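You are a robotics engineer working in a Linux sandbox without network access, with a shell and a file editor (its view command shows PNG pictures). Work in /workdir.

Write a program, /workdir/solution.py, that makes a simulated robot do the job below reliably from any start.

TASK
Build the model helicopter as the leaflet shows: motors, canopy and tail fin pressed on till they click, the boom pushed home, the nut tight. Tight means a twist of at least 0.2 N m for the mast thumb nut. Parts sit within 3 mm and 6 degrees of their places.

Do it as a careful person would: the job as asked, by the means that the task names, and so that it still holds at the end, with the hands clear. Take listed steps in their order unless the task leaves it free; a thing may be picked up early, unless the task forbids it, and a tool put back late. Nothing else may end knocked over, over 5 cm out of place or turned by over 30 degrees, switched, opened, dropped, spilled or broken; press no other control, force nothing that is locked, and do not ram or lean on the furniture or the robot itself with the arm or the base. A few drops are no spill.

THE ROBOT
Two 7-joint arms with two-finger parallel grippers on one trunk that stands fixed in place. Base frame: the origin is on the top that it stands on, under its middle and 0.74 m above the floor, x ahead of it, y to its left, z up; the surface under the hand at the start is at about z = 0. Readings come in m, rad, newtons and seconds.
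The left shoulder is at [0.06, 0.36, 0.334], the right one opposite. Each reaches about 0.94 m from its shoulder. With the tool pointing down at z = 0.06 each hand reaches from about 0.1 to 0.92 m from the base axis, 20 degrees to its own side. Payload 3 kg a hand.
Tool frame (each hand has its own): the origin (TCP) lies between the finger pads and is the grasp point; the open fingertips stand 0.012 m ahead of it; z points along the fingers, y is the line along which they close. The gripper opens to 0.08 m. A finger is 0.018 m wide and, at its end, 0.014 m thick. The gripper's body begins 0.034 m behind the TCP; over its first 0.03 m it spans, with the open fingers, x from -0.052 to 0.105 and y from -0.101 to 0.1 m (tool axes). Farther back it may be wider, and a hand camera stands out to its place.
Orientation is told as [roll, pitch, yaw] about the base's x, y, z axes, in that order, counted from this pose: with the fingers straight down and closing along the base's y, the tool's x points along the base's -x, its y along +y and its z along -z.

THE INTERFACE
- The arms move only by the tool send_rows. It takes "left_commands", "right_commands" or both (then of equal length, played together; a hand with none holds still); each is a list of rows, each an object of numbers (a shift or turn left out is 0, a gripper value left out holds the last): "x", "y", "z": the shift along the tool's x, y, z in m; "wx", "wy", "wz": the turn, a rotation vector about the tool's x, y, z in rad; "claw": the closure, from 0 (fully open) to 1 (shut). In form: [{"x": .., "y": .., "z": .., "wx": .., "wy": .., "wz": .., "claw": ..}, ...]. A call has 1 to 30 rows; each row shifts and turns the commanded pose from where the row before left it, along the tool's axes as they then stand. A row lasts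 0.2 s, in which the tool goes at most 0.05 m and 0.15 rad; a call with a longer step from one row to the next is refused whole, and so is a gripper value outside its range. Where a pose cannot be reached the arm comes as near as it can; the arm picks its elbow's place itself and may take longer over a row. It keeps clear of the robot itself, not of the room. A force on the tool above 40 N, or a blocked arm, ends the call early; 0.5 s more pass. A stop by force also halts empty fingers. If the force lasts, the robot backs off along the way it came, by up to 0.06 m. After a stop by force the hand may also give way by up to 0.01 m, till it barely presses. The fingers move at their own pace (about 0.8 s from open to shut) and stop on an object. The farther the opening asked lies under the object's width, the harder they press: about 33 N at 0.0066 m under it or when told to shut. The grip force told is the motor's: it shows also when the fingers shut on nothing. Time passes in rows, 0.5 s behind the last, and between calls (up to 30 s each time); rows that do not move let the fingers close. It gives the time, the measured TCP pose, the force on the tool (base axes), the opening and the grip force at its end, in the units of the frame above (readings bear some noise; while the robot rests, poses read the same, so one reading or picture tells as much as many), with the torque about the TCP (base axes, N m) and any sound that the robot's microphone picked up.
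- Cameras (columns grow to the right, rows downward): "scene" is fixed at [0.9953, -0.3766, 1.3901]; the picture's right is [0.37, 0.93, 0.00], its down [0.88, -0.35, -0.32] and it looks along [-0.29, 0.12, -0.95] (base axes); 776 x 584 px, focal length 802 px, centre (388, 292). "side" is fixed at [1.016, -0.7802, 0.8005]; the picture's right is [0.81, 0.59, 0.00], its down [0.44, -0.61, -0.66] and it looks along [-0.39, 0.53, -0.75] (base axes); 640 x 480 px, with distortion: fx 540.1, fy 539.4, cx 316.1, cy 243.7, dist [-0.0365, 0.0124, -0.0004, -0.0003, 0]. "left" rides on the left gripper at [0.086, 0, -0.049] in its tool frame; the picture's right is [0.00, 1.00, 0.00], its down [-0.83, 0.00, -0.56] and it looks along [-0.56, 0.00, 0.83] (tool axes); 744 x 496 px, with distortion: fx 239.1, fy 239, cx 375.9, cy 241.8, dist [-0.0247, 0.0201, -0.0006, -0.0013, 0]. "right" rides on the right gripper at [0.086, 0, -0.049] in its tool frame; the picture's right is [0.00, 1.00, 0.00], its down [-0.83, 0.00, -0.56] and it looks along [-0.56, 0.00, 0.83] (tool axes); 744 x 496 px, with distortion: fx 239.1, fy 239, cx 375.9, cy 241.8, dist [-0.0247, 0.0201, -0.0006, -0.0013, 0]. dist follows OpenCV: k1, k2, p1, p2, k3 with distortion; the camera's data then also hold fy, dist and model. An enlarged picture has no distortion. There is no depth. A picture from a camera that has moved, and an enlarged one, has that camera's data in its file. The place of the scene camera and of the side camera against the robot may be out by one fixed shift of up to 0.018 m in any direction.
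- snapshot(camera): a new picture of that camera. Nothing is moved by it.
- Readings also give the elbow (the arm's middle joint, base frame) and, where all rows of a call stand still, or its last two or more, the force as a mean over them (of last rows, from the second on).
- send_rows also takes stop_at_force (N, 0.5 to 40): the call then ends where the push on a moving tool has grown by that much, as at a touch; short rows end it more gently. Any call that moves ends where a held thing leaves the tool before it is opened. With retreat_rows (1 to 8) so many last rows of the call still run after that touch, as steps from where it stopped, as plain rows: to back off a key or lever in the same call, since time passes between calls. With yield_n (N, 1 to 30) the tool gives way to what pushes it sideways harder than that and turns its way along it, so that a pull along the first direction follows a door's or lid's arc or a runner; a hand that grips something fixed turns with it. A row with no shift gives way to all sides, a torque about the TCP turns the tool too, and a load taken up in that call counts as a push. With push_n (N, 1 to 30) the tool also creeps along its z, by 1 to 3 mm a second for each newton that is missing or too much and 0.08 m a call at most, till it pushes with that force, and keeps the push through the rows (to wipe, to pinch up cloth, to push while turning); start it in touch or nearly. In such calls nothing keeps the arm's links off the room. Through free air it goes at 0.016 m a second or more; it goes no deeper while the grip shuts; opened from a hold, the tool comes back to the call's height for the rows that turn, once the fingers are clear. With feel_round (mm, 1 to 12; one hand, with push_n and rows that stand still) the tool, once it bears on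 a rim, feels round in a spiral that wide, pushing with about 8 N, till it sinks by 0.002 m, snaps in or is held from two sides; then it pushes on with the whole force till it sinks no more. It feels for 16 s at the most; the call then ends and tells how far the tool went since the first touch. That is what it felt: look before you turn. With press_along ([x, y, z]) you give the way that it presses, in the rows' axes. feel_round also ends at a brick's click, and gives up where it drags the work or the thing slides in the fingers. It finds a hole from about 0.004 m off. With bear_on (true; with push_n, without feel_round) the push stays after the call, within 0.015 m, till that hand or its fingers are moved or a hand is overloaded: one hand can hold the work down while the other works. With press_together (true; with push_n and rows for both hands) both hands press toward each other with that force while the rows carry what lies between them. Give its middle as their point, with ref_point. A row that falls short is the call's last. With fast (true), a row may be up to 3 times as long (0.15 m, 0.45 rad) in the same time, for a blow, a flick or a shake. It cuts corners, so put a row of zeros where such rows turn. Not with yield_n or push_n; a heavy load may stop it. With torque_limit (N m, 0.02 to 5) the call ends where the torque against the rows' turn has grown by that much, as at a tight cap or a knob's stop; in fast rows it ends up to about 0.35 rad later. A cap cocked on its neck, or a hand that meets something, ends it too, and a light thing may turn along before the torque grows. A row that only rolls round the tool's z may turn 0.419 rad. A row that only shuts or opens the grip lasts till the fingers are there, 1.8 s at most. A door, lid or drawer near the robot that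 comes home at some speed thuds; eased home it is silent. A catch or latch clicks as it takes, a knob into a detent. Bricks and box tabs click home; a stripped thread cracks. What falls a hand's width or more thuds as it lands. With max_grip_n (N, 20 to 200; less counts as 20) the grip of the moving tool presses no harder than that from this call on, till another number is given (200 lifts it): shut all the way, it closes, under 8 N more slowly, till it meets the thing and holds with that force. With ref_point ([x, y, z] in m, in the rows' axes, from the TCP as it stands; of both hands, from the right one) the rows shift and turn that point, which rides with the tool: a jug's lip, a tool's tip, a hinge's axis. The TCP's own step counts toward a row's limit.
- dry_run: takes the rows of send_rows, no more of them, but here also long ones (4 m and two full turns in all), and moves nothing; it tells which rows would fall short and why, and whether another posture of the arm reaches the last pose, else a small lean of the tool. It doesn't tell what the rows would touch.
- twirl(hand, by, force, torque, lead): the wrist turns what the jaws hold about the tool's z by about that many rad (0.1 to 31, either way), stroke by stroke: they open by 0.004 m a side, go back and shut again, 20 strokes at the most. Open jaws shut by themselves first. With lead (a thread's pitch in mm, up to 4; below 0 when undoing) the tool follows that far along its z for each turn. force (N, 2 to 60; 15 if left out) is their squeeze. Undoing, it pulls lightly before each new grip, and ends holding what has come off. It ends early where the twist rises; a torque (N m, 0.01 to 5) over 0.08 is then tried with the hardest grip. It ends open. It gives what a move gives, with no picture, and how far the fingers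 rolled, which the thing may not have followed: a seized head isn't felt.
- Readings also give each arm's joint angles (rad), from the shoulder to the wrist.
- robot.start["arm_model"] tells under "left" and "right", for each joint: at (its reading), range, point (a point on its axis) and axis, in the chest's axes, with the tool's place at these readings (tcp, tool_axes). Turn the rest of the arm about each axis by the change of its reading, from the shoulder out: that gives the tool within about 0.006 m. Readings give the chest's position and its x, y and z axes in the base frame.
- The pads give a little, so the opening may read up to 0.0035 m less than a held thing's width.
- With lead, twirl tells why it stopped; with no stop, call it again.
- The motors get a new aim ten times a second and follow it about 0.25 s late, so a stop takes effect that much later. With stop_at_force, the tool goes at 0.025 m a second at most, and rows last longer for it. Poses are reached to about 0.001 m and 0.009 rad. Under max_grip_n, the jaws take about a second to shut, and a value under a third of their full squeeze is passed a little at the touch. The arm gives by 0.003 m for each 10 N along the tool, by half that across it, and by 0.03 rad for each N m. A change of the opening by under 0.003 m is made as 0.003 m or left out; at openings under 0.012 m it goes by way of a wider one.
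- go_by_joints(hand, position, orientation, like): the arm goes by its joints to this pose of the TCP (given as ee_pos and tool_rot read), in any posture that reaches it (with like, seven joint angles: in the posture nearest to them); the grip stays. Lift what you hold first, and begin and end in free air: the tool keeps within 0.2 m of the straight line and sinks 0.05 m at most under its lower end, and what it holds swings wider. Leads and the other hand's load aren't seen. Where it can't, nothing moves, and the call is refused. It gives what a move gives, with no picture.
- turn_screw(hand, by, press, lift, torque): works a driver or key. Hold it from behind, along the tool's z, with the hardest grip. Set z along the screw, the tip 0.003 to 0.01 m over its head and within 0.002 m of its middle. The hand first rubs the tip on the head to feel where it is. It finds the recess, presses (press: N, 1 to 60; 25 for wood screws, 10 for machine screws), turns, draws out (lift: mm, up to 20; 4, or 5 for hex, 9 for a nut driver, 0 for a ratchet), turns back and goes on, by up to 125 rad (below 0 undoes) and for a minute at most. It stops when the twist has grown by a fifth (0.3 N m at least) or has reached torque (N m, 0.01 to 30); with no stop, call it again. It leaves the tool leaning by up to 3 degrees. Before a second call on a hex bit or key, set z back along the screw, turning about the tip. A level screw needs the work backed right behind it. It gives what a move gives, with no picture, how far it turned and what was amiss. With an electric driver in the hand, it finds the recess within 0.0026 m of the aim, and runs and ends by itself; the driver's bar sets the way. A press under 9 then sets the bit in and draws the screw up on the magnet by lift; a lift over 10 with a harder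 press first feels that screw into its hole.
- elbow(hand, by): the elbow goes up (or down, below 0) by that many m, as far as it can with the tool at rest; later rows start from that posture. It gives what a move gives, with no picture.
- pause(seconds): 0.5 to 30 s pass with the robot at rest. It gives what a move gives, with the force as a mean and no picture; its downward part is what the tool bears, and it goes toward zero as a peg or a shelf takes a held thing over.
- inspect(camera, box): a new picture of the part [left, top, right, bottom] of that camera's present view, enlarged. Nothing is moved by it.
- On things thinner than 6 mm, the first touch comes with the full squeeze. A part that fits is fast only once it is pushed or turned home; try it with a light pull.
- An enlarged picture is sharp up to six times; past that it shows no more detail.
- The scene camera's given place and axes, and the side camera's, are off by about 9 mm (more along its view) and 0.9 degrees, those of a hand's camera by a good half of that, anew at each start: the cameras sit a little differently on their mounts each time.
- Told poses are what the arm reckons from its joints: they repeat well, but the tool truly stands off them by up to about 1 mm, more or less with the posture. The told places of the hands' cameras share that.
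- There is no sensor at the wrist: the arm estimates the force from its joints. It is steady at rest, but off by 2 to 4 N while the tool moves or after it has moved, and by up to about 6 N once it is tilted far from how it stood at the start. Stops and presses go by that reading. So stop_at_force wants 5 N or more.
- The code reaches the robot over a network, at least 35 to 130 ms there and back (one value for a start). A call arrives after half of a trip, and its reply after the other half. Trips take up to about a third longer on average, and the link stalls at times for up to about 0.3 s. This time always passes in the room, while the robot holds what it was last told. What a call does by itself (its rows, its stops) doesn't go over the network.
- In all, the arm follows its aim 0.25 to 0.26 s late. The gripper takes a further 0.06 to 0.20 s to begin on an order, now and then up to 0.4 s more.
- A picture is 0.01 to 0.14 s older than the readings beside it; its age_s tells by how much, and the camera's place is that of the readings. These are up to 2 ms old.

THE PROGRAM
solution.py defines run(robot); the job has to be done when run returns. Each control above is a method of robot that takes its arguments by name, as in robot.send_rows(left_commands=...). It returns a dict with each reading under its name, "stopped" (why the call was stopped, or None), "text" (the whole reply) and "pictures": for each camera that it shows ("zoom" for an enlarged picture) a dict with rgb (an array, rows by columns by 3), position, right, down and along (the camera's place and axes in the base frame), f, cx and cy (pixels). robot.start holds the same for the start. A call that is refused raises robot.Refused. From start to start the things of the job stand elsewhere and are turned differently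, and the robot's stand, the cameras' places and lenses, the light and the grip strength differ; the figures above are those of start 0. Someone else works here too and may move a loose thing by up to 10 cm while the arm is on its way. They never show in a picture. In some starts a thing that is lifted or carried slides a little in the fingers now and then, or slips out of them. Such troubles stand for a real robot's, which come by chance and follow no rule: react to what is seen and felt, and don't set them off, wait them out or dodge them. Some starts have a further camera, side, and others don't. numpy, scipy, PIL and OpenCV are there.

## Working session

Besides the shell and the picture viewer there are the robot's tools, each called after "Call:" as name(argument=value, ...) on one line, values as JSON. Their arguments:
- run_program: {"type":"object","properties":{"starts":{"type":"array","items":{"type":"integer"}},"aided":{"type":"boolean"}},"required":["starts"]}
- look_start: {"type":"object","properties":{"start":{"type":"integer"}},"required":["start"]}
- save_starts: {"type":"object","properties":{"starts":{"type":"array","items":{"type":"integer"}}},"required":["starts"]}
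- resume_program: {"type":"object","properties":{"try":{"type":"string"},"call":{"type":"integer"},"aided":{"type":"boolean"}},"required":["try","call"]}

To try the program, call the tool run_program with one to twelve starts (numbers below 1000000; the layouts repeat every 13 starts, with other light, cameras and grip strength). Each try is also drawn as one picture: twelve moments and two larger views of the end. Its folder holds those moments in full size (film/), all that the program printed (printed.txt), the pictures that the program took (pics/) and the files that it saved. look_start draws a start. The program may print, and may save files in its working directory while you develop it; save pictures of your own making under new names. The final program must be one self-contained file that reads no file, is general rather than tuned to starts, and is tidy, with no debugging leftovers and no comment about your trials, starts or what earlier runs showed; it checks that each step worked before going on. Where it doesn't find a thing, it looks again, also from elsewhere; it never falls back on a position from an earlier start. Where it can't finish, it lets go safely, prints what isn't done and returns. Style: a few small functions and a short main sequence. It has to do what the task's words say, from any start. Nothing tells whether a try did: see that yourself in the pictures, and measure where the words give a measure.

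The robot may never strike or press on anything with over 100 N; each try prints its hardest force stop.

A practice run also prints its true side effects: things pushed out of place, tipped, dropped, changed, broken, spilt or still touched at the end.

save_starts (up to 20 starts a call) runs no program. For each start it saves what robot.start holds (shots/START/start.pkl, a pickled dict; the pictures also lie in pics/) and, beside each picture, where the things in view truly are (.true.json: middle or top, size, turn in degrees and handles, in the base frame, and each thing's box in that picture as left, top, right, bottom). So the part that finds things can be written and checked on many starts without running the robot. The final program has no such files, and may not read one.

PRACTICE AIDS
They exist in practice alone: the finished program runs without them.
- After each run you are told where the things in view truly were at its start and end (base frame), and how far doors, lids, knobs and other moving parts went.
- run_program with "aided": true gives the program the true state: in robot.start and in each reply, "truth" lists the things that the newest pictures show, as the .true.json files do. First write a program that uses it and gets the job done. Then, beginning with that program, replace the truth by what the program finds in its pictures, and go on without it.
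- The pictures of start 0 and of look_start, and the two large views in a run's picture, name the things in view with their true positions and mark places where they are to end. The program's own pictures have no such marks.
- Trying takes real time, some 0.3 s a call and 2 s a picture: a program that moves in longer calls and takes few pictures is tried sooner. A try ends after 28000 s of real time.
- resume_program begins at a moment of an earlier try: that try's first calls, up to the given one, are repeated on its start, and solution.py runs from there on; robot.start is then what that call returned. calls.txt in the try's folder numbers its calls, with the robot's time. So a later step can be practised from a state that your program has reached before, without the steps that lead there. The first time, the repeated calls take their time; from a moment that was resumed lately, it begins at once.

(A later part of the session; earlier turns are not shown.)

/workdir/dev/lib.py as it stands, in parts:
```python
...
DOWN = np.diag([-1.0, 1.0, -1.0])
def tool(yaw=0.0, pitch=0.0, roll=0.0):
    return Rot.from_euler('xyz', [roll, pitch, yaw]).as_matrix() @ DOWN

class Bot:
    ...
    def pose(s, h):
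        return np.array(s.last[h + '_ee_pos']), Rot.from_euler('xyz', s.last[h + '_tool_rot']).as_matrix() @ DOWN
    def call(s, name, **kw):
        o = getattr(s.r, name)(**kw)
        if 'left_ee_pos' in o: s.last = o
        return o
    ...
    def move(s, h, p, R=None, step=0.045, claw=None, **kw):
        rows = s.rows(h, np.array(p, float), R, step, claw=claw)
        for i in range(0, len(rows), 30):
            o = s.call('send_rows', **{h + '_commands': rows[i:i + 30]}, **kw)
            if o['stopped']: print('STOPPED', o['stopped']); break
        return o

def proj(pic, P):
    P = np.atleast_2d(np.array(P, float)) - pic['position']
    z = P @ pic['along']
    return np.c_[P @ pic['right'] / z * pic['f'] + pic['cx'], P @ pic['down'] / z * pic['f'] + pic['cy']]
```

Call:
run_program(starts=[3], aided=true)

```text
start 3: the program ran to its end; ended at 6 s after 9 calls; force stops 0; side effects: none; picture: runs/002_start3/film.png
truly, at the start (base frame, m): helicopter chassis middle [0.56, -0.211, 0.104], turned 90.0 degrees; flight battery middle [0.48, -0.365, 0.019], turned 94.0 degrees; white main gear middle [0.505, 0.202, 0.016], turned 90.0 degrees; grey main gear middle [0.608, 0.202, 0.016], turned 90.0 degrees; swash plate middle [0.7, -0.16, 0.016], turned 90.0 degrees; mast sleeve middle [0.7, -0.1, 0.022], turned 90.0 degrees; black rotor middle [0.59, -0.558, 0.017], turned -180.0 degrees; yellow rotor middle [0.59, -0.498, 0.017], turned -180.0 degrees; balance bar middle [0.57, -0.442, 0.016], turned 90.0 degrees; tail boom middle [0.705, 0.125, 0.03], turned 90.0 degrees; red motor middle [0.7, -0.28, 0.026], turned 90.0 degrees; blue motor middle [0.7, -0.225, 0.033], turned 90.0 degrees; helicopter canopy middle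 [0.69, -0.368, 0.031], turned 90.0 degrees; mast thumb nut middle [0.7, -0.045, 0.019], turned 90.0 degrees; tail fin middle [0.625, 0.111, 0.03], turned 90.0 degrees; helicopter project board middle [0.59, -0.17, 0.011], turned 90.0 degrees
truly, at the end (base frame, m): helicopter chassis middle [0.56, -0.211, 0.104], turned 90.0 degrees; flight battery middle [0.48, -0.365, 0.019], turned 94.0 degrees; white main gear middle [0.505, 0.202, 0.016], turned 90.0 degrees; grey main gear middle [0.608, 0.202, 0.016], turned 90.0 degrees; swash plate middle [0.7, -0.16, 0.016], turned 90.0 degrees; mast sleeve middle [0.7, -0.1, 0.022], turned 90.0 degrees; black rotor middle [0.59, -0.558, 0.017], turned -180.0 degrees; yellow rotor middle [0.59, -0.498, 0.017], turned -180.0 degrees; balance bar middle [0.57, -0.442, 0.016], turned 90.0 degrees; tail boom middle [0.705, 0.125, 0.03], turned 90.0 degrees; red motor middle [0.7, -0.28, 0.026], turned 90.0 degrees; blue motor middle [0.7, -0.225, 0.033], turned 90.0 degrees; helicopter canopy middle [0.69, -0.368, 0.031], turned 90.0 degrees; mast thumb nut middle [0.7, -0.045, 0.019], turned 90.0 degrees; tail fin middle [0.625, 0.111, 0.03], turned 90.0 degrees; cologne carton middle [0.59, -0.895, 0.012], turned 176.0 degrees
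24, 1.033, 0.456]
left_elbow: [0.205, 0.298, 0.6199]
right_ee_pos: [0.4485, -0.7503, 0.3495]
right_tool_rot: [-0.003, 0.005, -0.499]
right_ft_force: [1.3, 1.9, -1.4]
right_ft_torque: [-0.29, 0.07, 0.01]
right_opening: 0.08
right_gripper_force: 0.2
right_joint angles: [-0.459, -0.002, -0.328, 2.023, -0.005, 1.124, -0.284]
right_elbow: [0.1179, -0.4181, 0.6501]
right joints allow a turn about the tool's z of: [2.269, -3.316]
chest position: [-0.0, -0.0001, 0.3341]
chest axes: [[1.0, -0.0001, 0.0], [0.0001, 1.0, 0.0], [0.0, 0.0, 1.0]]
dict_keys(['stopped', 'text', 'clock', 'left_ee_pos', 'left_tool_rot', 'left_ft_force', 'left_ft_torque', 'left_opening', 'left_gripper_force', 'left_joint angles', 'left_elbow', 'right_ee_pos', 'right_tool_rot', 'right_ft_force', 'right_ft_torque', 'right_opening', 'right_gripper_force', 'right_joint angles', 'right_elbow', "right joints allow a turn about the tool's z of", 'chest position', 'chest axes', 'truth', 'pictures']) []
taken
2.59 times; it has an f, cx and cy of its own
{'position': array([ 0.9796, -0.2359,  1.0418]), 'right': array([0.1306, 0.9914, 0.    ]), 'down': array([ 0.9259, -0.122 , -0.3575]), 'along': array([-0.3544,  0.0467, -0.9339]), 'f': 1738.3, 'cx': 563.9, 'cy': 755.3, 'age_s': 0.036, 'rgb': (584, 776, 3)}
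5.17 times; it has an f, cx and cy of its own
{'position': array([ 0.9796, -0.2359,  1.0418]), 'right': array([0.1306, 0.9914, 0.    ]), 'down': array([ 0.9259, -0.122 , -0.3575]), 'along': array([-0.3544,  0.0467, -0.9339]), 'f': 3476.6, 'cx': 1127.8, 'cy': 1510.6, 'age_s': 0.015, 'rgb': (584, 776, 3)}
5.17 times; it has an f, cx and cy of its own
{'position': array([ 0.9796, -0.2359,  1.0418]), 'right': array([0.1306, 0.9914, 0.    ]), 'down': array([ 0.9259, -0.122 , -0.3575]), 'along': array([-0.3544,  0.0467, -0.9339]), 'f': 3476.6, 'cx': 351.8, 'cy': 1510.6, 'age_s': 0.035, 'rgb': (584, 776, 3)}
4.87 times; it has an f, cx and cy of its own
{'position': array([ 0.9796, -0.2359,  1.0418]), 'right': array([0.1306, 0.9914, 0.    ]), 'down': array([ 0.9259, -0.122 , -0.3575]), 'along': array([-0.3544,  0.0467, -0.9339]), 'f': 3270.5, 'cx': 1083.9, 'cy': 1129.1, 'age_s': 0.021, 'rgb': (584, 776, 3)}
4.87 times; it has an f, cx and cy of its own
{'position': array([ 0.9796, -0.2359,  1.0418]), 'right': array([0.1306, 0.9914, 0.    ]), 'down': array([ 0.9259, -0.122 , -0.3575]), 'along': array([-0.3544,  0.0467, -0.9339]), 'f': 3270.5, 'cx': 353.9, 'cy': 1129.1, 'age_s': 0.041, 'rgb': (584, 776, 3)}
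```

```bash
cd /workdir; ls -R runs/002_start3; cat runs/002_start3/calls.txt
```

```text
runs/002_start3:
calls.txt
film
film.png
pics
printed.txt
solution.py

runs/002_start3/film:
00_0s.png
01_0s.png
02_0s.png
03_5s.png
04_5s.png
05_5s.png
06_5s.png
07_5s.png
08_5s.png
09_6s.png
10_6s.png
11_6s.png

runs/002_start3/pics:
000_left.json
000_left.png
000_right.json
000_right.png
000_scene.json
000_scene.png
000_side.json
000_side.png
003_scene.json
003_scene.png
004_zoom.json
004_zoom.png
005_zoom.json
005_zoom.png
006_zoom.json
006_zoom.png
007_zoom.json
007_zoom.png
008_zoom.json
008_zoom.png
009_side.json
009_side.png
1 2.4 s send_rows
2 4.9 s send_rows
3 5.1 s snapshot
4 5.2 s inspect
5 5.5 s inspect
6 5.6 s inspect
7 5.7 s inspect
8 5.8 s inspect
9 5.9 s snapshot
```

```bash
cd /workdir; cat > dev/mont.py <<'EOF'
import sys
from PIL import Image
def mont(out, files, cols=2, scale=1.0):
    ims=[Image.open(f).convert('RGB') for f in files]
    w=int(max(i.width for i in ims)*scale); h=int(max(i.height for i in ims)*scale)
    rows=(len(ims)+cols-1)//cols
    W=Image.new('RGB',(w*cols,h*rows))
    for k,i in enumerate(ims): W.paste(i.resize((int(i.width*scale),int(i.height*scale)),Image.LANCZOS),((k%cols)*w,(k//cols)*h))
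    W.save(out)
if __name__=='__main__':
    mont(sys.argv[1], sys.argv[4:], int(sys.argv[2]), float(sys.argv[3]))
EOF
python3 dev/mont.py m.png 2 1.3 runs/002_start3/pics/00[5-8]_zoom.png
```

```text
(no output)
```

View /workdir/m.png

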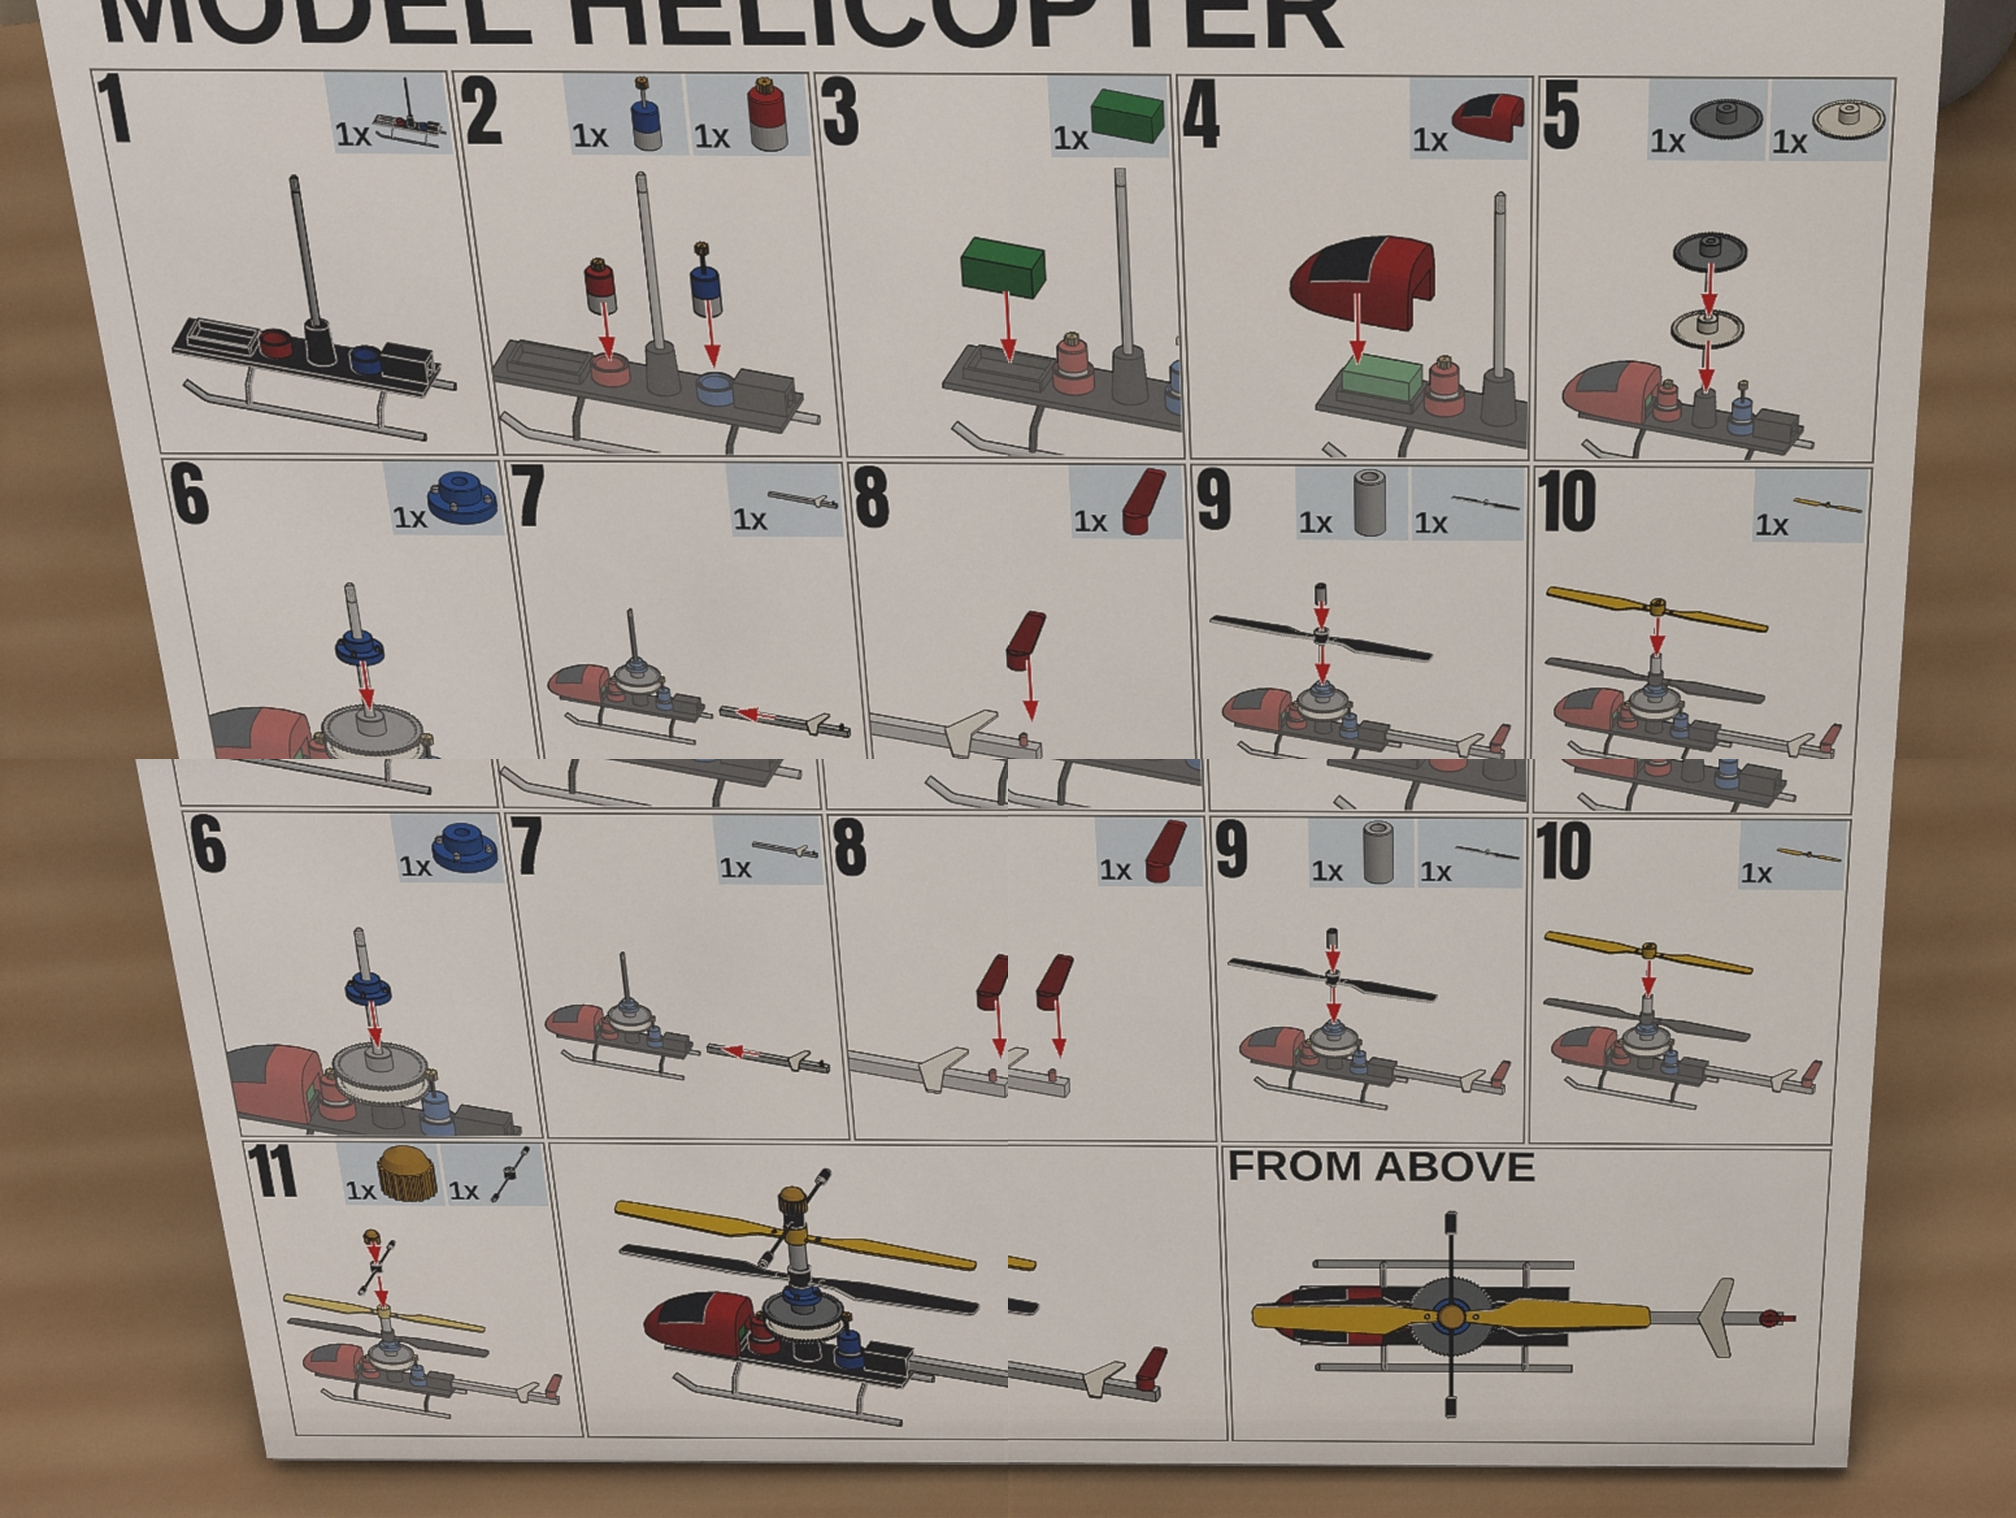

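```bash
cd /workdir; cat >> dev/lib.py <<'EOF'

CAM_P = np.array([0.086, 0, -0.049])
CAM_A = np.array([-0.5635, 0, 0.8261])

def cam_now(b, h):
    p, R = b.pose(h)
    pic0 = b.r.start['pictures'][h]
    p0 = np.array(b.r.start[h + '_ee_pos']); R0 = Rot.from_euler('xyz', b.r.start[h + '_tool_rot']).as_matrix() @ DOWN
    c = dict(pic0)
    c['position'] = p + R @ R0.T @ (pic0['position'] - p0)
    for k in ('right', 'down', 'along'): c[k] = R @ R0.T @ pic0[k]
    return c

def zoom(b, h, P, rad):
    c = cam_now(b, h) if h in ('left', 'right') else b.r.start['pictures'][h]
    H, W = c['rgb'].shape[:2]
    u, v = proj(c, P)[0]
    hh = max(rad * c['f'] / ((np.array(P) - c['position']) @ c['along']), H / 12)
    hh = min(hh, H / 2); hw = hh * W / H
    u = np.clip(u, hw, W - hw); v = np.clip(v, hh, H - hh)
    o = b.r.inspect(camera=h, box=[int(round(x)) for x in (u - hw, v - hh, u + hw, v + hh)])
    pic = o['pictures']['zoom']
    pic['tool'] = b.pose(h) if h in ('left', 'right') else None
    pic['truth'] = o.get('truth'); pic['hand'] = h
    return pic
EOF
cat > dev/e2.py <<'EOF'
def run(robot):
    b = Bot(robot)
    D = {}
    b.move('left', [0.5, 0.35, 0.30], tool(0.0))
    def view(name, h, P, yaw, dist, rad, pitch=0.0, more=()):
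        R = tool(yaw) @ Rot.from_rotvec([0, pitch, 0]).as_matrix()
        p = np.array(P) - R @ CAM_A * dist - R @ CAM_P
        q = b.pose(h)[0]
        if q[2] < 0.27: b.move(h, [q[0], q[1], 0.27])
        b.move(h, [p[0], p[1], max(p[2], 0.27)], R)
        b.move(h, p, R)
        print(name, p.round(3), b.pose(h)[0])
        D[name] = zoom(b, h, P, rad)
        for i, (Q, r) in enumerate(more): D[name + '_%d' % i] = zoom(b, h, Q, r)
    M = np.array([0.56, -0.2, 0.05])
    o = robot.snapshot(camera='scene')
    D['sc'] = zoom(b, 'scene', M, 0.07)
    D['sd'] = zoom(b, 'side', M + [0, 0, 0.05], 0.1)
    more = [(M + [0, -0.06, 0], 0.04), (M + [0, 0.05, 0], 0.04), (M + [0, 0, 0.14], 0.02)]
    view('c0', 'right', M, 0, 0.33, 0.1, more=more)
    view('c1', 'right', M, 1.57, 0.33, 0.1, more=more)
    view('c2', 'right', M, -1.57, 0.33, 0.1, more=more)
    view('c3', 'right', M, 0, 0.30, 0.1, pitch=0.55, more=more)
    b.move('right', [0.55, -0.45, 0.27], tool(0))
    D['g1'] = zoom(b, 'side', [0.55, -0.45, 0.34], 0.12)
    b.move('right', [0.55, -0.45, 0.27], tool(0.9))
    D['g2'] = zoom(b, 'side', [0.55, -0.45, 0.34], 0.12)
    b.move('right', [0.55, -0.45, 0.27], tool(0.9, -0.8))
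    D['g3'] = zoom(b, 'side', [0.55, -0.45, 0.34], 0.12)
    b.move('right', [0.6, -0.25, 0.35], tool(0, -1.5))
    D['g4'] = zoom(b, 'scene', [0.55, -0.25, 0.35], 0.12)
    b.move('right', [0.6, -0.25, 0.35], tool(0, -1.5, 0) @ Rot.from_rotvec([0, 0, 1.57]).as_matrix())
    D['g5'] = zoom(b, 'scene', [0.55, -0.25, 0.35], 0.12)
    pickle.dump(D, open('D.pkl', 'wb'))
EOF
cat dev/lib.py dev/e2.py > solution.py
```

```text
(no output)
```

Call:
run_program(starts=[3], aided=true)

```text
start 3: the program ran to its end; ended at 34 s after 38 calls; force stops 0; side effects: none; picture: runs/003_start3/film.png
truly, at the start (base frame, m): helicopter chassis middle [0.56, -0.211, 0.104], turned 90.0 degrees; flight battery middle [0.48, -0.365, 0.019], turned 94.0 degrees; white main gear middle [0.505, 0.202, 0.016], turned 90.0 degrees; grey main gear middle [0.608, 0.202, 0.016], turned 90.0 degrees; swash plate middle [0.7, -0.16, 0.016], turned 90.0 degrees; mast sleeve middle [0.7, -0.1, 0.022], turned 90.0 degrees; black rotor middle [0.59, -0.558, 0.017], turned -180.0 degrees; yellow rotor middle [0.59, -0.498, 0.017], turned -180.0 degrees; balance bar middle [0.57, -0.442, 0.016], turned 90.0 degrees; tail boom middle [0.705, 0.125, 0.03], turned 90.0 degrees; red motor middle [0.7, -0.28, 0.026], turned 90.0 degrees; blue motor middle [0.7, -0.225, 0.033], turned 90.0 degrees; helicopter canopy middle [0.69, -0.368, 0.031], turned 90.0 degrees; mast thumb nut middle [0.7, -0.045, 0.019], turned 90.0 degrees; tail fin middle [0.625, 0.111, 0.03], turned 90.0 degrees; helicopter project board middle [0.59, -0.17, 0.011], turned 90.0 degrees
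truly, at the end (base frame, m): helicopter chassis middle [0.56, -0.211, 0.104], turned 90.0 degrees; flight battery middle [0.48, -0.365, 0.019], turned 94.0 degrees; white main gear middle [0.505, 0.202, 0.016], turned 90.0 degrees; grey main gear middle [0.608, 0.202, 0.016], turned 90.0 degrees; swash plate middle [0.7, -0.16, 0.016], turned 90.0 degrees; mast sleeve middle [0.7, -0.1, 0.022], turned 90.0 degrees; black rotor middle [0.59, -0.558, 0.017], turned -180.0 degrees; yellow rotor middle [0.59, -0.498, 0.017], turned -180.0 degrees; balance bar middle [0.57, -0.442, 0.016], turned 90.0 degrees; tail boom middle [0.705, 0.125, 0.03], turned 90.0 degrees; red motor middle [0.7, -0.28, 0.026], turned 90.0 degrees; blue motor middle [0.7, -0.225, 0.033], turned 90.0 degrees; helicopter canopy middle [0.69, -0.368, 0.031], turned 90.0 degrees; mast thumb nut middle [0.7, -0.045, 0.019], turned 90.0 degrees; tail fin middle [0.625, 0.111, 0.03], turned 90.0 degrees; helicopter project board middle [0.59, -0.17, 0.011], turned 90.0 degrees
c0 [ 0.46  -0.2    0.274] [ 0.4601 -0.1997  0.2735]
c1 [ 0.56  -0.3    0.274] [ 0.5599 -0.2998  0.2733]
c2 [ 0.56  -0.1    0.274] [ 0.5596 -0.1002  0.2732]
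c3 [ 0.593 -0.2    0.263] [ 0.5924 -0.1993  0.2625]
```

```bash
cd /workdir; ls runs/003_start3 runs/003_start3/*/ | head -80; cat > dev/show.py <<'EOF'
import sys,pickle
from PIL import Image, ImageDraw
D=pickle.load(open(sys.argv[1],'rb')); cols=int(sys.argv[2]); sc=float(sys.argv[3]); names=sys.argv[4:]
ims=[Image.fromarray(D[n]['rgb']) for n in names]
w=int(max(i.width for i in ims)*sc); h=int(max(i.height for i in ims)*sc)
W=Image.new('RGB',(w*cols,h*((len(ims)+cols-1)//cols)))
for k,i in enumerate(ims):
    W.paste(i.resize((int(i.width*sc),int(i.height*sc)),Image.LANCZOS),((k%cols)*w,(k//cols)*h))
    ImageDraw.Draw(W).text(((k%cols)*w+3,(k//cols)*h+3),names[k],fill='yellow')
W.save('/workdir/m.png')
EOF
python3 dev/show.py runs/003_start3/D.pkl 2 1 c0 c1 c2 c3 sc sd || find . -name D.pkl
```

```text
runs/003_start3:
D.pkl
calls.txt
film
film.png
pics
printed.txt
solution.py

runs/003_start3/film/:
00_0s.png
01_3s.png
02_3s.png
03_9s.png
04_16s.png
05_16s.png
06_21s.png
07_21s.png
08_27s.png
09_33s.png
10_33s.png
11_34s.png

runs/003_start3/pics/:
000_left.json
000_left.png
000_right.json
000_right.png
000_scene.json
000_scene.png
000_side.json
000_side.png
002_scene.json
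002_scene.png
003_zoom.json
003_zoom.png
004_zoom.json
004_zoom.png
007_zoom.json
007_zoom.png
008_zoom.json
008_zoom.png
009_zoom.json
009_zoom.png
010_zoom.json
010_zoom.png
014_zoom.json
014_zoom.png
015_zoom.json
015_zoom.png
016_zoom.json
016_zoom.png
017_zoom.json
017_zoom.png
021_zoom.json
021_zoom.png
022_zoom.json
022_zoom.png
023_zoom.json
023_zoom.png
024_zoom.json
024_zoom.png
028_zoom.json
028_zoom.png
029_zoom.json
029_zoom.png
030_zoom.json
030_zoom.png
031_zoom.json
031_zoom.png
033_zoom.json
033_zoom.png
036_zoom.json
036_zoom.png
038_zoom.json
038_zoom.png
041_zoom.json
041_zoom.png
043_zoom.json
043_zoom.png
```

View /workdir/m.png

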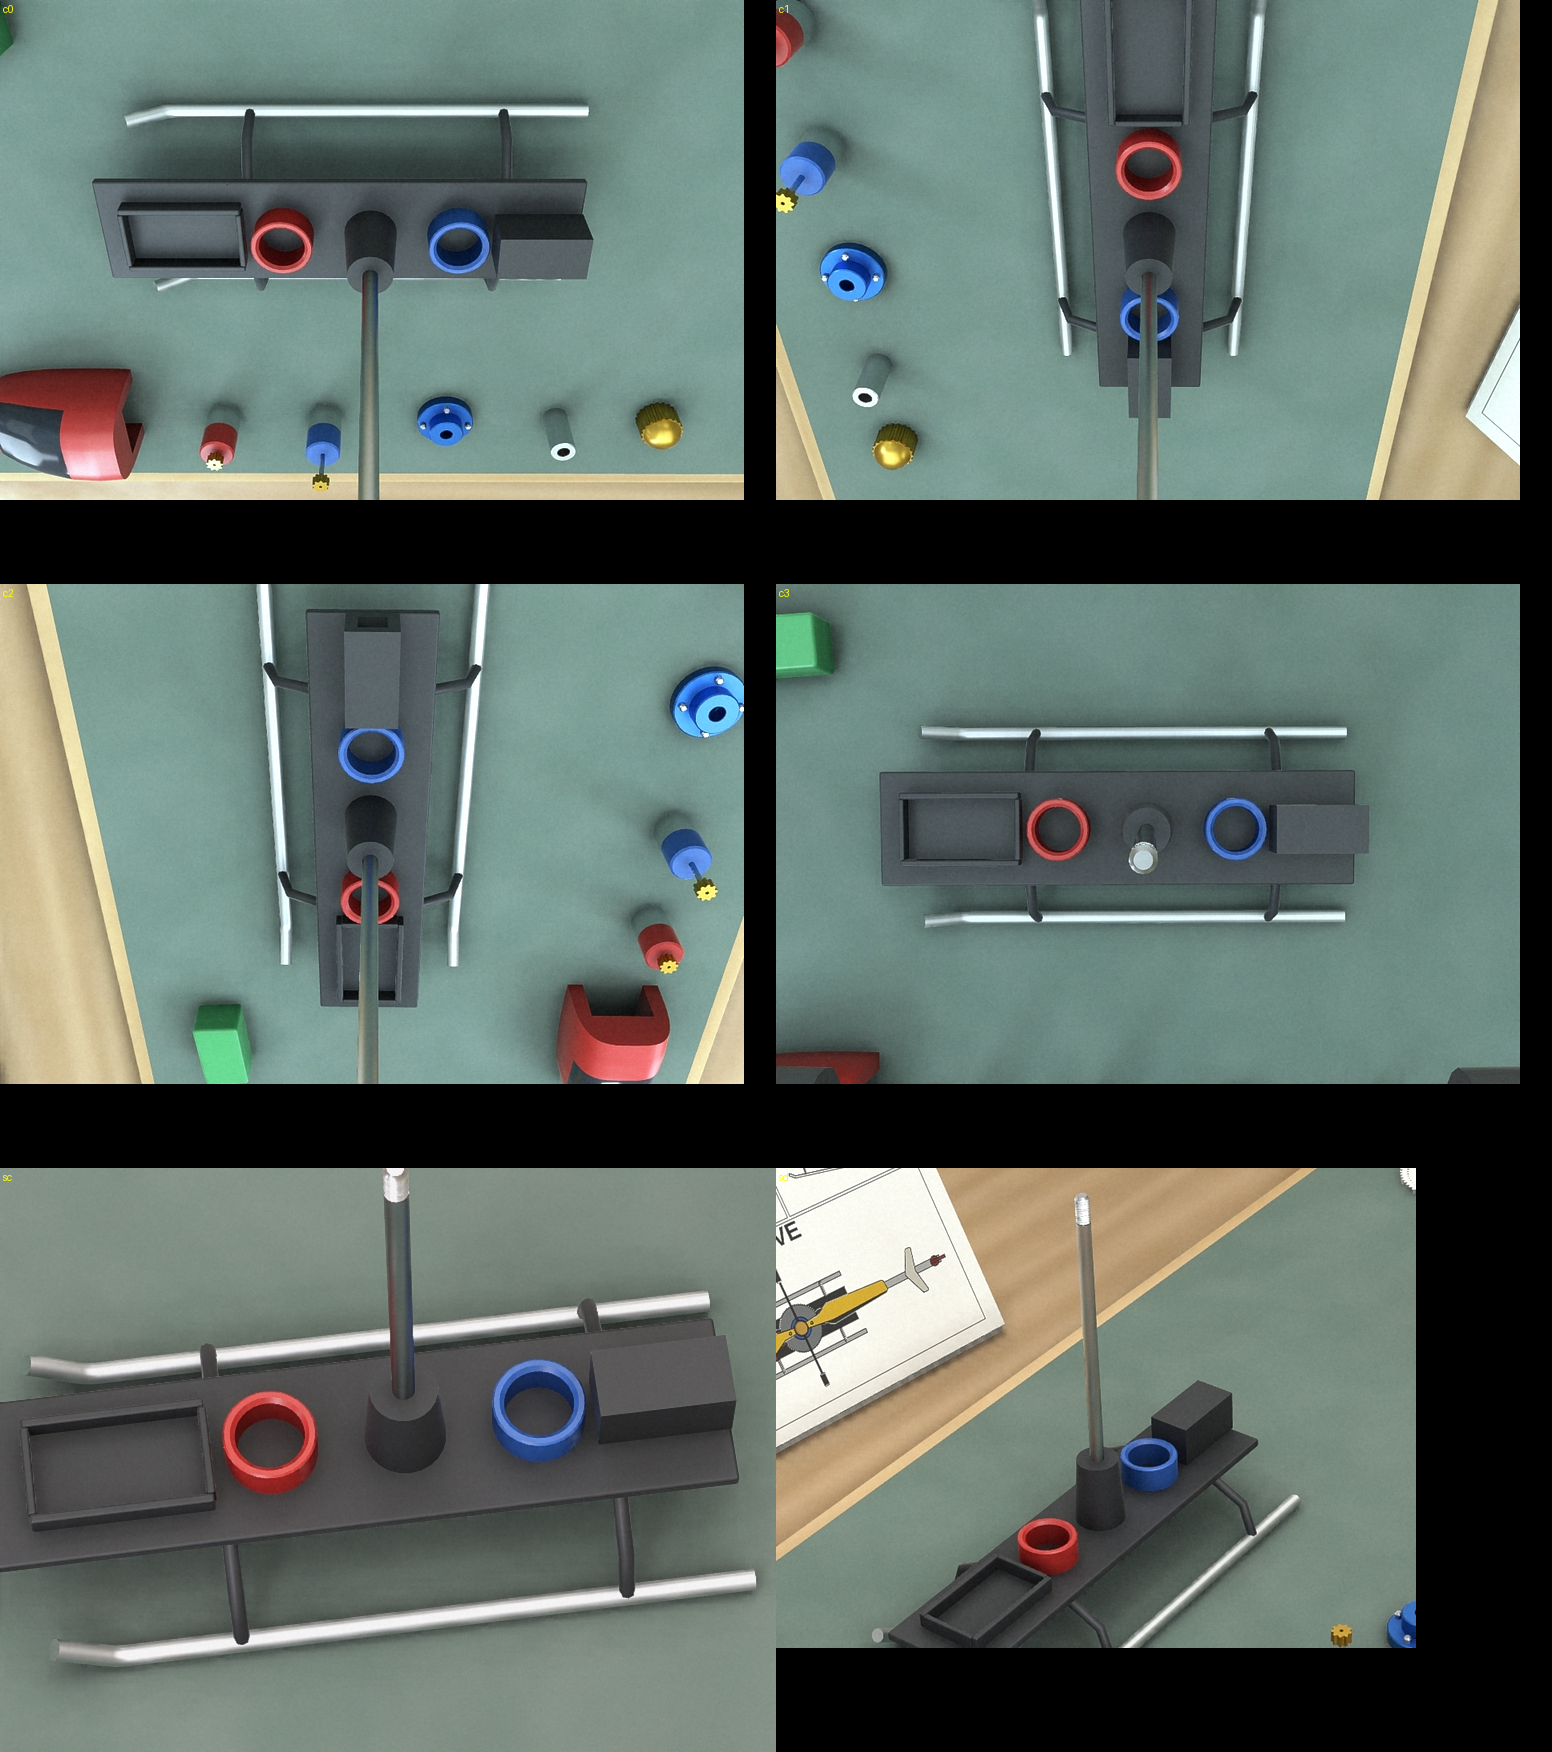

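```bash
cd /workdir; python3 dev/show.py runs/003_start3/D.pkl 3 0.85 g1 g2 g3 g4 g5 c0_2
```

```text
(no output)
```

View /workdir/m.png

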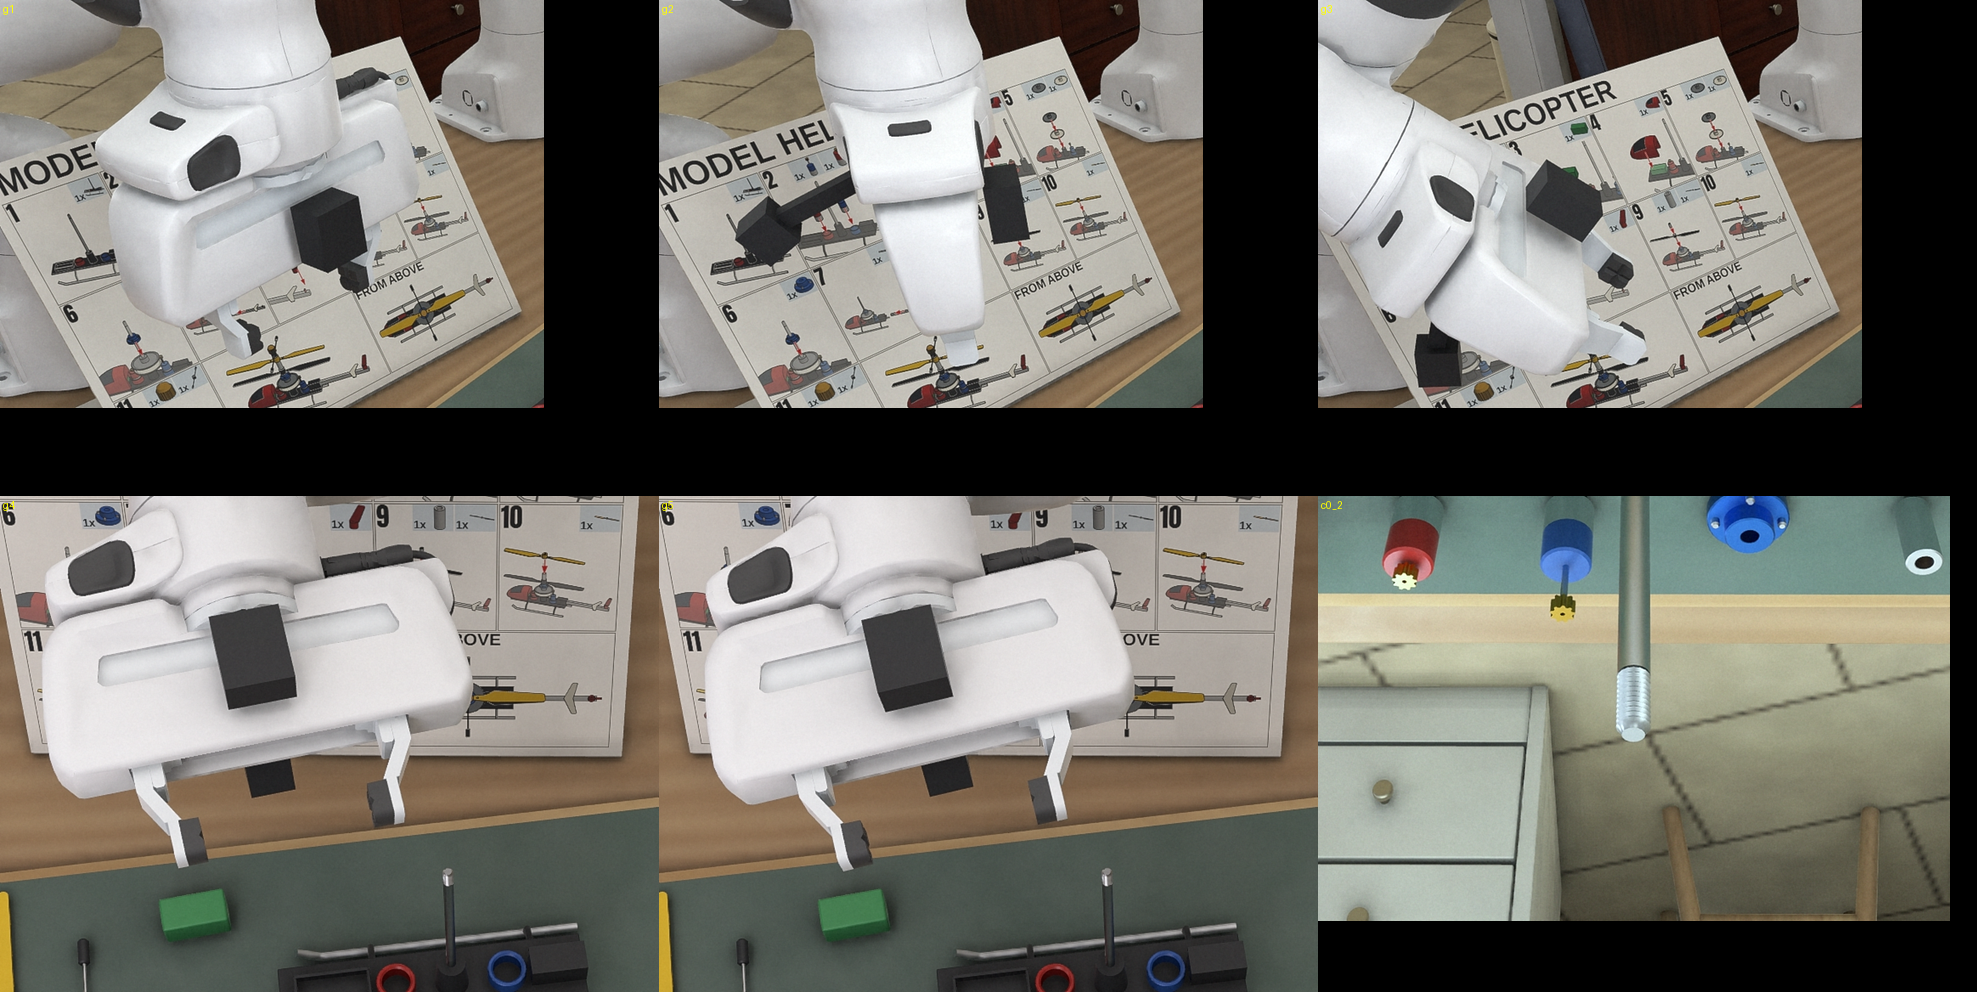

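```bash
cd /workdir
cat > dev/e3.py <<'EOF'
def lean(az, th):
    # az: direction (base) in which the camera side points; th: camera side raised
    return tool(az - np.pi) @ Rot.from_rotvec([0, th, 0]).as_matrix()
def run(robot):
    b = Bot(robot)
    D = {}
    def grip(h, w):
        o = b.call('send_rows', **{h + '_commands': [{'claw': 1 - w / 0.08}]})
        return o[h + '_opening']
    def view(name, h, P, yaw, pitch, dist, rad, more=()):
        R = tool(yaw) @ Rot.from_rotvec([0, pitch, 0]).as_matrix()
        p = np.array(P) - R @ CAM_A * dist - R @ CAM_P
        q = b.pose(h)[0]
        if q[2] < 0.25: b.move(h, [q[0], q[1], 0.25])
        b.move(h, [p[0], p[1], max(p[2], 0.25)], R)
        o = b.move(h, p, R)
        e = np.linalg.norm(p - b.pose(h)[0])
        if e > 0.003: print(name, 'short', e, o['text'][:300])
        D[name] = zoom(b, h, P, rad); D[name]['q'] = b.last[h + '_joint angles']
        for i, (Q, r) in enumerate(more): D[name + '_%d' % i] = zoom(b, h, Q, r)
    def fingers(h):
        for w in (0.08, 0.04, 0.01):
            op = grip(h, w)
            p, R = b.pose(h)
            for sgn in ((-1, 1) if w > 0.02 else (0,)):
                n = 'f_%s_%d_%d' % (h, w * 1000, sgn)
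                D[n] = zoom(b, h, p + R @ [0, sgn * (w / 2 + 0.01), -0.008], 0.026); D[n]['opening'] = op
        grip(h, 0.08)
    b.move('left', [0.5, 0.35, 0.30], tool(0.0))
    o = robot.dry_run(right_commands=[{'wy': 1.5}, {'z': 0.1}, {'wz': 3.0}]); print({k: v for k, v in o.items() if k != 'truth'})
    M = np.array([0.56, -0.2, 0.05])
    k = 0
    for yaw, pitch, dist in [(0, 0, .33), (0.8, 0, .30), (1.57, 0.0, .33), (2.4, 0.2, .28), (3.1, 0.5, 0.28), (1.57, 0.6, .28), (0.8, 0.8, .28), (0, 0.5, .28), (-0.8, 0.2, .3), (-1.57, 0, .33), (-1.57, 0.7, .28)]:
        view('k%d' % k, 'right', M, yaw, pitch, dist, 0.075); k += 1
    b.move('right', [0.55, -0.35, 0.25], tool(0))
    b.move('right', [0.57, -0.34, 0.12], tool(0, 0.0) @ Rot.from_rotvec([0, 0.4, 0]).as_matrix())
    fingers('right')
    for n, P, r, d in [('red', [0.7, -0.28, 0.026], .025, .16), ('blue', [0.7, -0.225, 0.033], .028, .16), ('swash', [0.7, -0.16, 0.016], .02, .16), ('sleeve', [0.7, -0.1, 0.022], .02, .16), ('nut', [0.7, -0.045, 0.019], .02, .16), ('canopy', [0.69, -0.368, 0.031], .05, .2), ('battery', [0.48, -0.365, 0.019], .03, .18),
                    ('bar', [0.57, -0.442, 0.016], .06, .2), ('yellow', [0.59, -0.498, 0.017], .11, .25), ('black', [0.59, -0.558, 0.017], .11, .25)]:
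        more = [(P, 0.02)] if r > 0.055 else []
        view(n + '_a', 'right', P, -1.57, -0.35 if n not in ('battery',) else 0, d + 0.04, r, more)
        view(n + '_b', 'right', P, -1.57, 0.6, d, r, more)
        if n == 'canopy': view(n + '_c', 'right', P, 3.0, -0.3, d + 0.04, r)
    pickle.dump(D, open('D.pkl', 'wb'))
    b.move('right', [0.5, -0.5, 0.3], tool(0))
    b.move('left', [0.55, 0.08, 0.12], tool(0, 0.0) @ Rot.from_rotvec([0, 0.4, 0]).as_matrix())
    fingers('left')
    G = np.array([0.56, 0.2, 0.02]); k = 0
    for yaw, pitch, dist in [(0, 0, .3), (0.8, 0.3, .25), (-0.8, 0, .25), (-1.57, 0.5, .25), (-2.4, 0, .25), (-3.1, 0.6, .25), (-1.57, -0.3, .25), (0, 0.6, .25)]:
        view('l%d' % k, 'left', G, yaw, pitch, dist, 0.08); k += 1
    for n, P, r, d in [('white', [0.505, 0.202, 0.016], .035, .18), ('grey', [0.608, 0.202, 0.016], .035, .18), ('fin', [0.625, 0.111, 0.03], .028, .17), ('boom', [0.705, 0.125, 0.03], .07, .2)]:
        more = [(np.add(P, [0, 0.065, 0]), 0.035), (np.add(P, [0, -0.07, 0]), 0.025)] if r > 0.055 else []
        view(n + '_a', 'left', P, 0, -0.35, d + 0.04, r, more)
        view(n + '_b', 'left', P, -1.57, 0.6, d, r, more)
        view(n + '_c', 'left', P, -1.57, -0.35, d + 0.04, r, more)
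    pickle.dump(D, open('D.pkl', 'wb'))
EOF
cat dev/lib.py dev/e3.py > solution.py
```

```text
(no output)
```

Call:
run_program(starts=[3], aided=true)

```text
start 3: the program ran to its end; ended at 274 s after 239 calls; force stops 0; side effects: none; picture: runs/004_start3/film.png
truly, at the start (base frame, m): helicopter chassis middle [0.56, -0.211, 0.104], turned 90.0 degrees; flight battery middle [0.48, -0.365, 0.019], turned 94.0 degrees; white main gear middle [0.505, 0.202, 0.016], turned 90.0 degrees; grey main gear middle [0.608, 0.202, 0.016], turned 90.0 degrees; swash plate middle [0.7, -0.16, 0.016], turned 90.0 degrees; mast sleeve middle [0.7, -0.1, 0.022], turned 90.0 degrees; black rotor middle [0.59, -0.558, 0.017], turned -180.0 degrees; yellow rotor middle [0.59, -0.498, 0.017], turned -180.0 degrees; balance bar middle [0.57, -0.442, 0.016], turned 90.0 degrees; tail boom middle [0.705, 0.125, 0.03], turned 90.0 degrees; red motor middle [0.7, -0.28, 0.026], turned 90.0 degrees; blue motor middle [0.7, -0.225, 0.033], turned 90.0 degrees; helicopter canopy middle [0.69, -0.368, 0.031], turned 90.0 degrees; mast thumb nut middle [0.7, -0.045, 0.019], turned 90.0 degrees; tail fin middle [0.625, 0.111, 0.03], turned 90.0 degrees; helicopter project board middle [0.59, -0.17, 0.011], turned 90.0 degrees
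truly, at the end (base frame, m): helicopter chassis middle [0.56, -0.211, 0.104], turned 90.0 degrees; flight battery middle [0.48, -0.365, 0.019], turned 94.0 degrees; white main gear middle [0.505, 0.202, 0.016], turned 90.0 degrees; grey main gear middle [0.608, 0.202, 0.016], turned 90.0 degrees; swash plate middle [0.7, -0.16, 0.016], turned 90.0 degrees; mast sleeve middle [0.7, -0.1, 0.022], turned 90.0 degrees; black rotor middle [0.59, -0.558, 0.017], turned -180.0 degrees; yellow rotor middle [0.59, -0.498, 0.017], turned -180.0 degrees; balance bar middle [0.57, -0.442, 0.016], turned 90.0 degrees; tail boom middle [0.705, 0.125, 0.03], turned 90.0 degrees; red motor middle [0.7, -0.28, 0.026], turned 90.0 degrees; blue motor middle [0.7, -0.225, 0.033], turned 90.0 degrees; helicopter canopy middle [0.69, -0.368, 0.031], turned 90.0 degrees; mast thumb nut middle [0.7, -0.045, 0.019], turned 90.0 degrees; tail fin middle [0.625, 0.111, 0.03], turned 90.0 degrees; helicopter leaflet middle [0.264, -0.252, 0.133], turned 82.0 degrees
{'stopped': None, 'text': 'every row is in reach', 'every row is in reach': '', 'pictures': {}}
canopy_c short 0.09638841271257105 clock: 116.3
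left_ee_pos: [0.5009, 0.3485, 0.2996]
left_tool_rot: [0.0, 0.0, 0.0]
left_ft_force: [-0.6, 0.2, -2.5]
left_ft_torque: [-0.08, -0.04, 0.21]
left_opening: 0.08
left_gripper_force: 0.0
left_joint angles: [0.141, -0.283, -0.112, 2.466, -0.038, 0.956, 0.056]
left_elbow: [0.0521, 0.37, 0.6598
```

```bash
cd /workdir; python3 dev/show.py runs/004_start3/D.pkl 3 0.85 f_right_80_-1 f_right_80_1 f_right_10_0 f_left_40_-1 f_left_40_1 f_left_10_0
```

```text
(no output)
```

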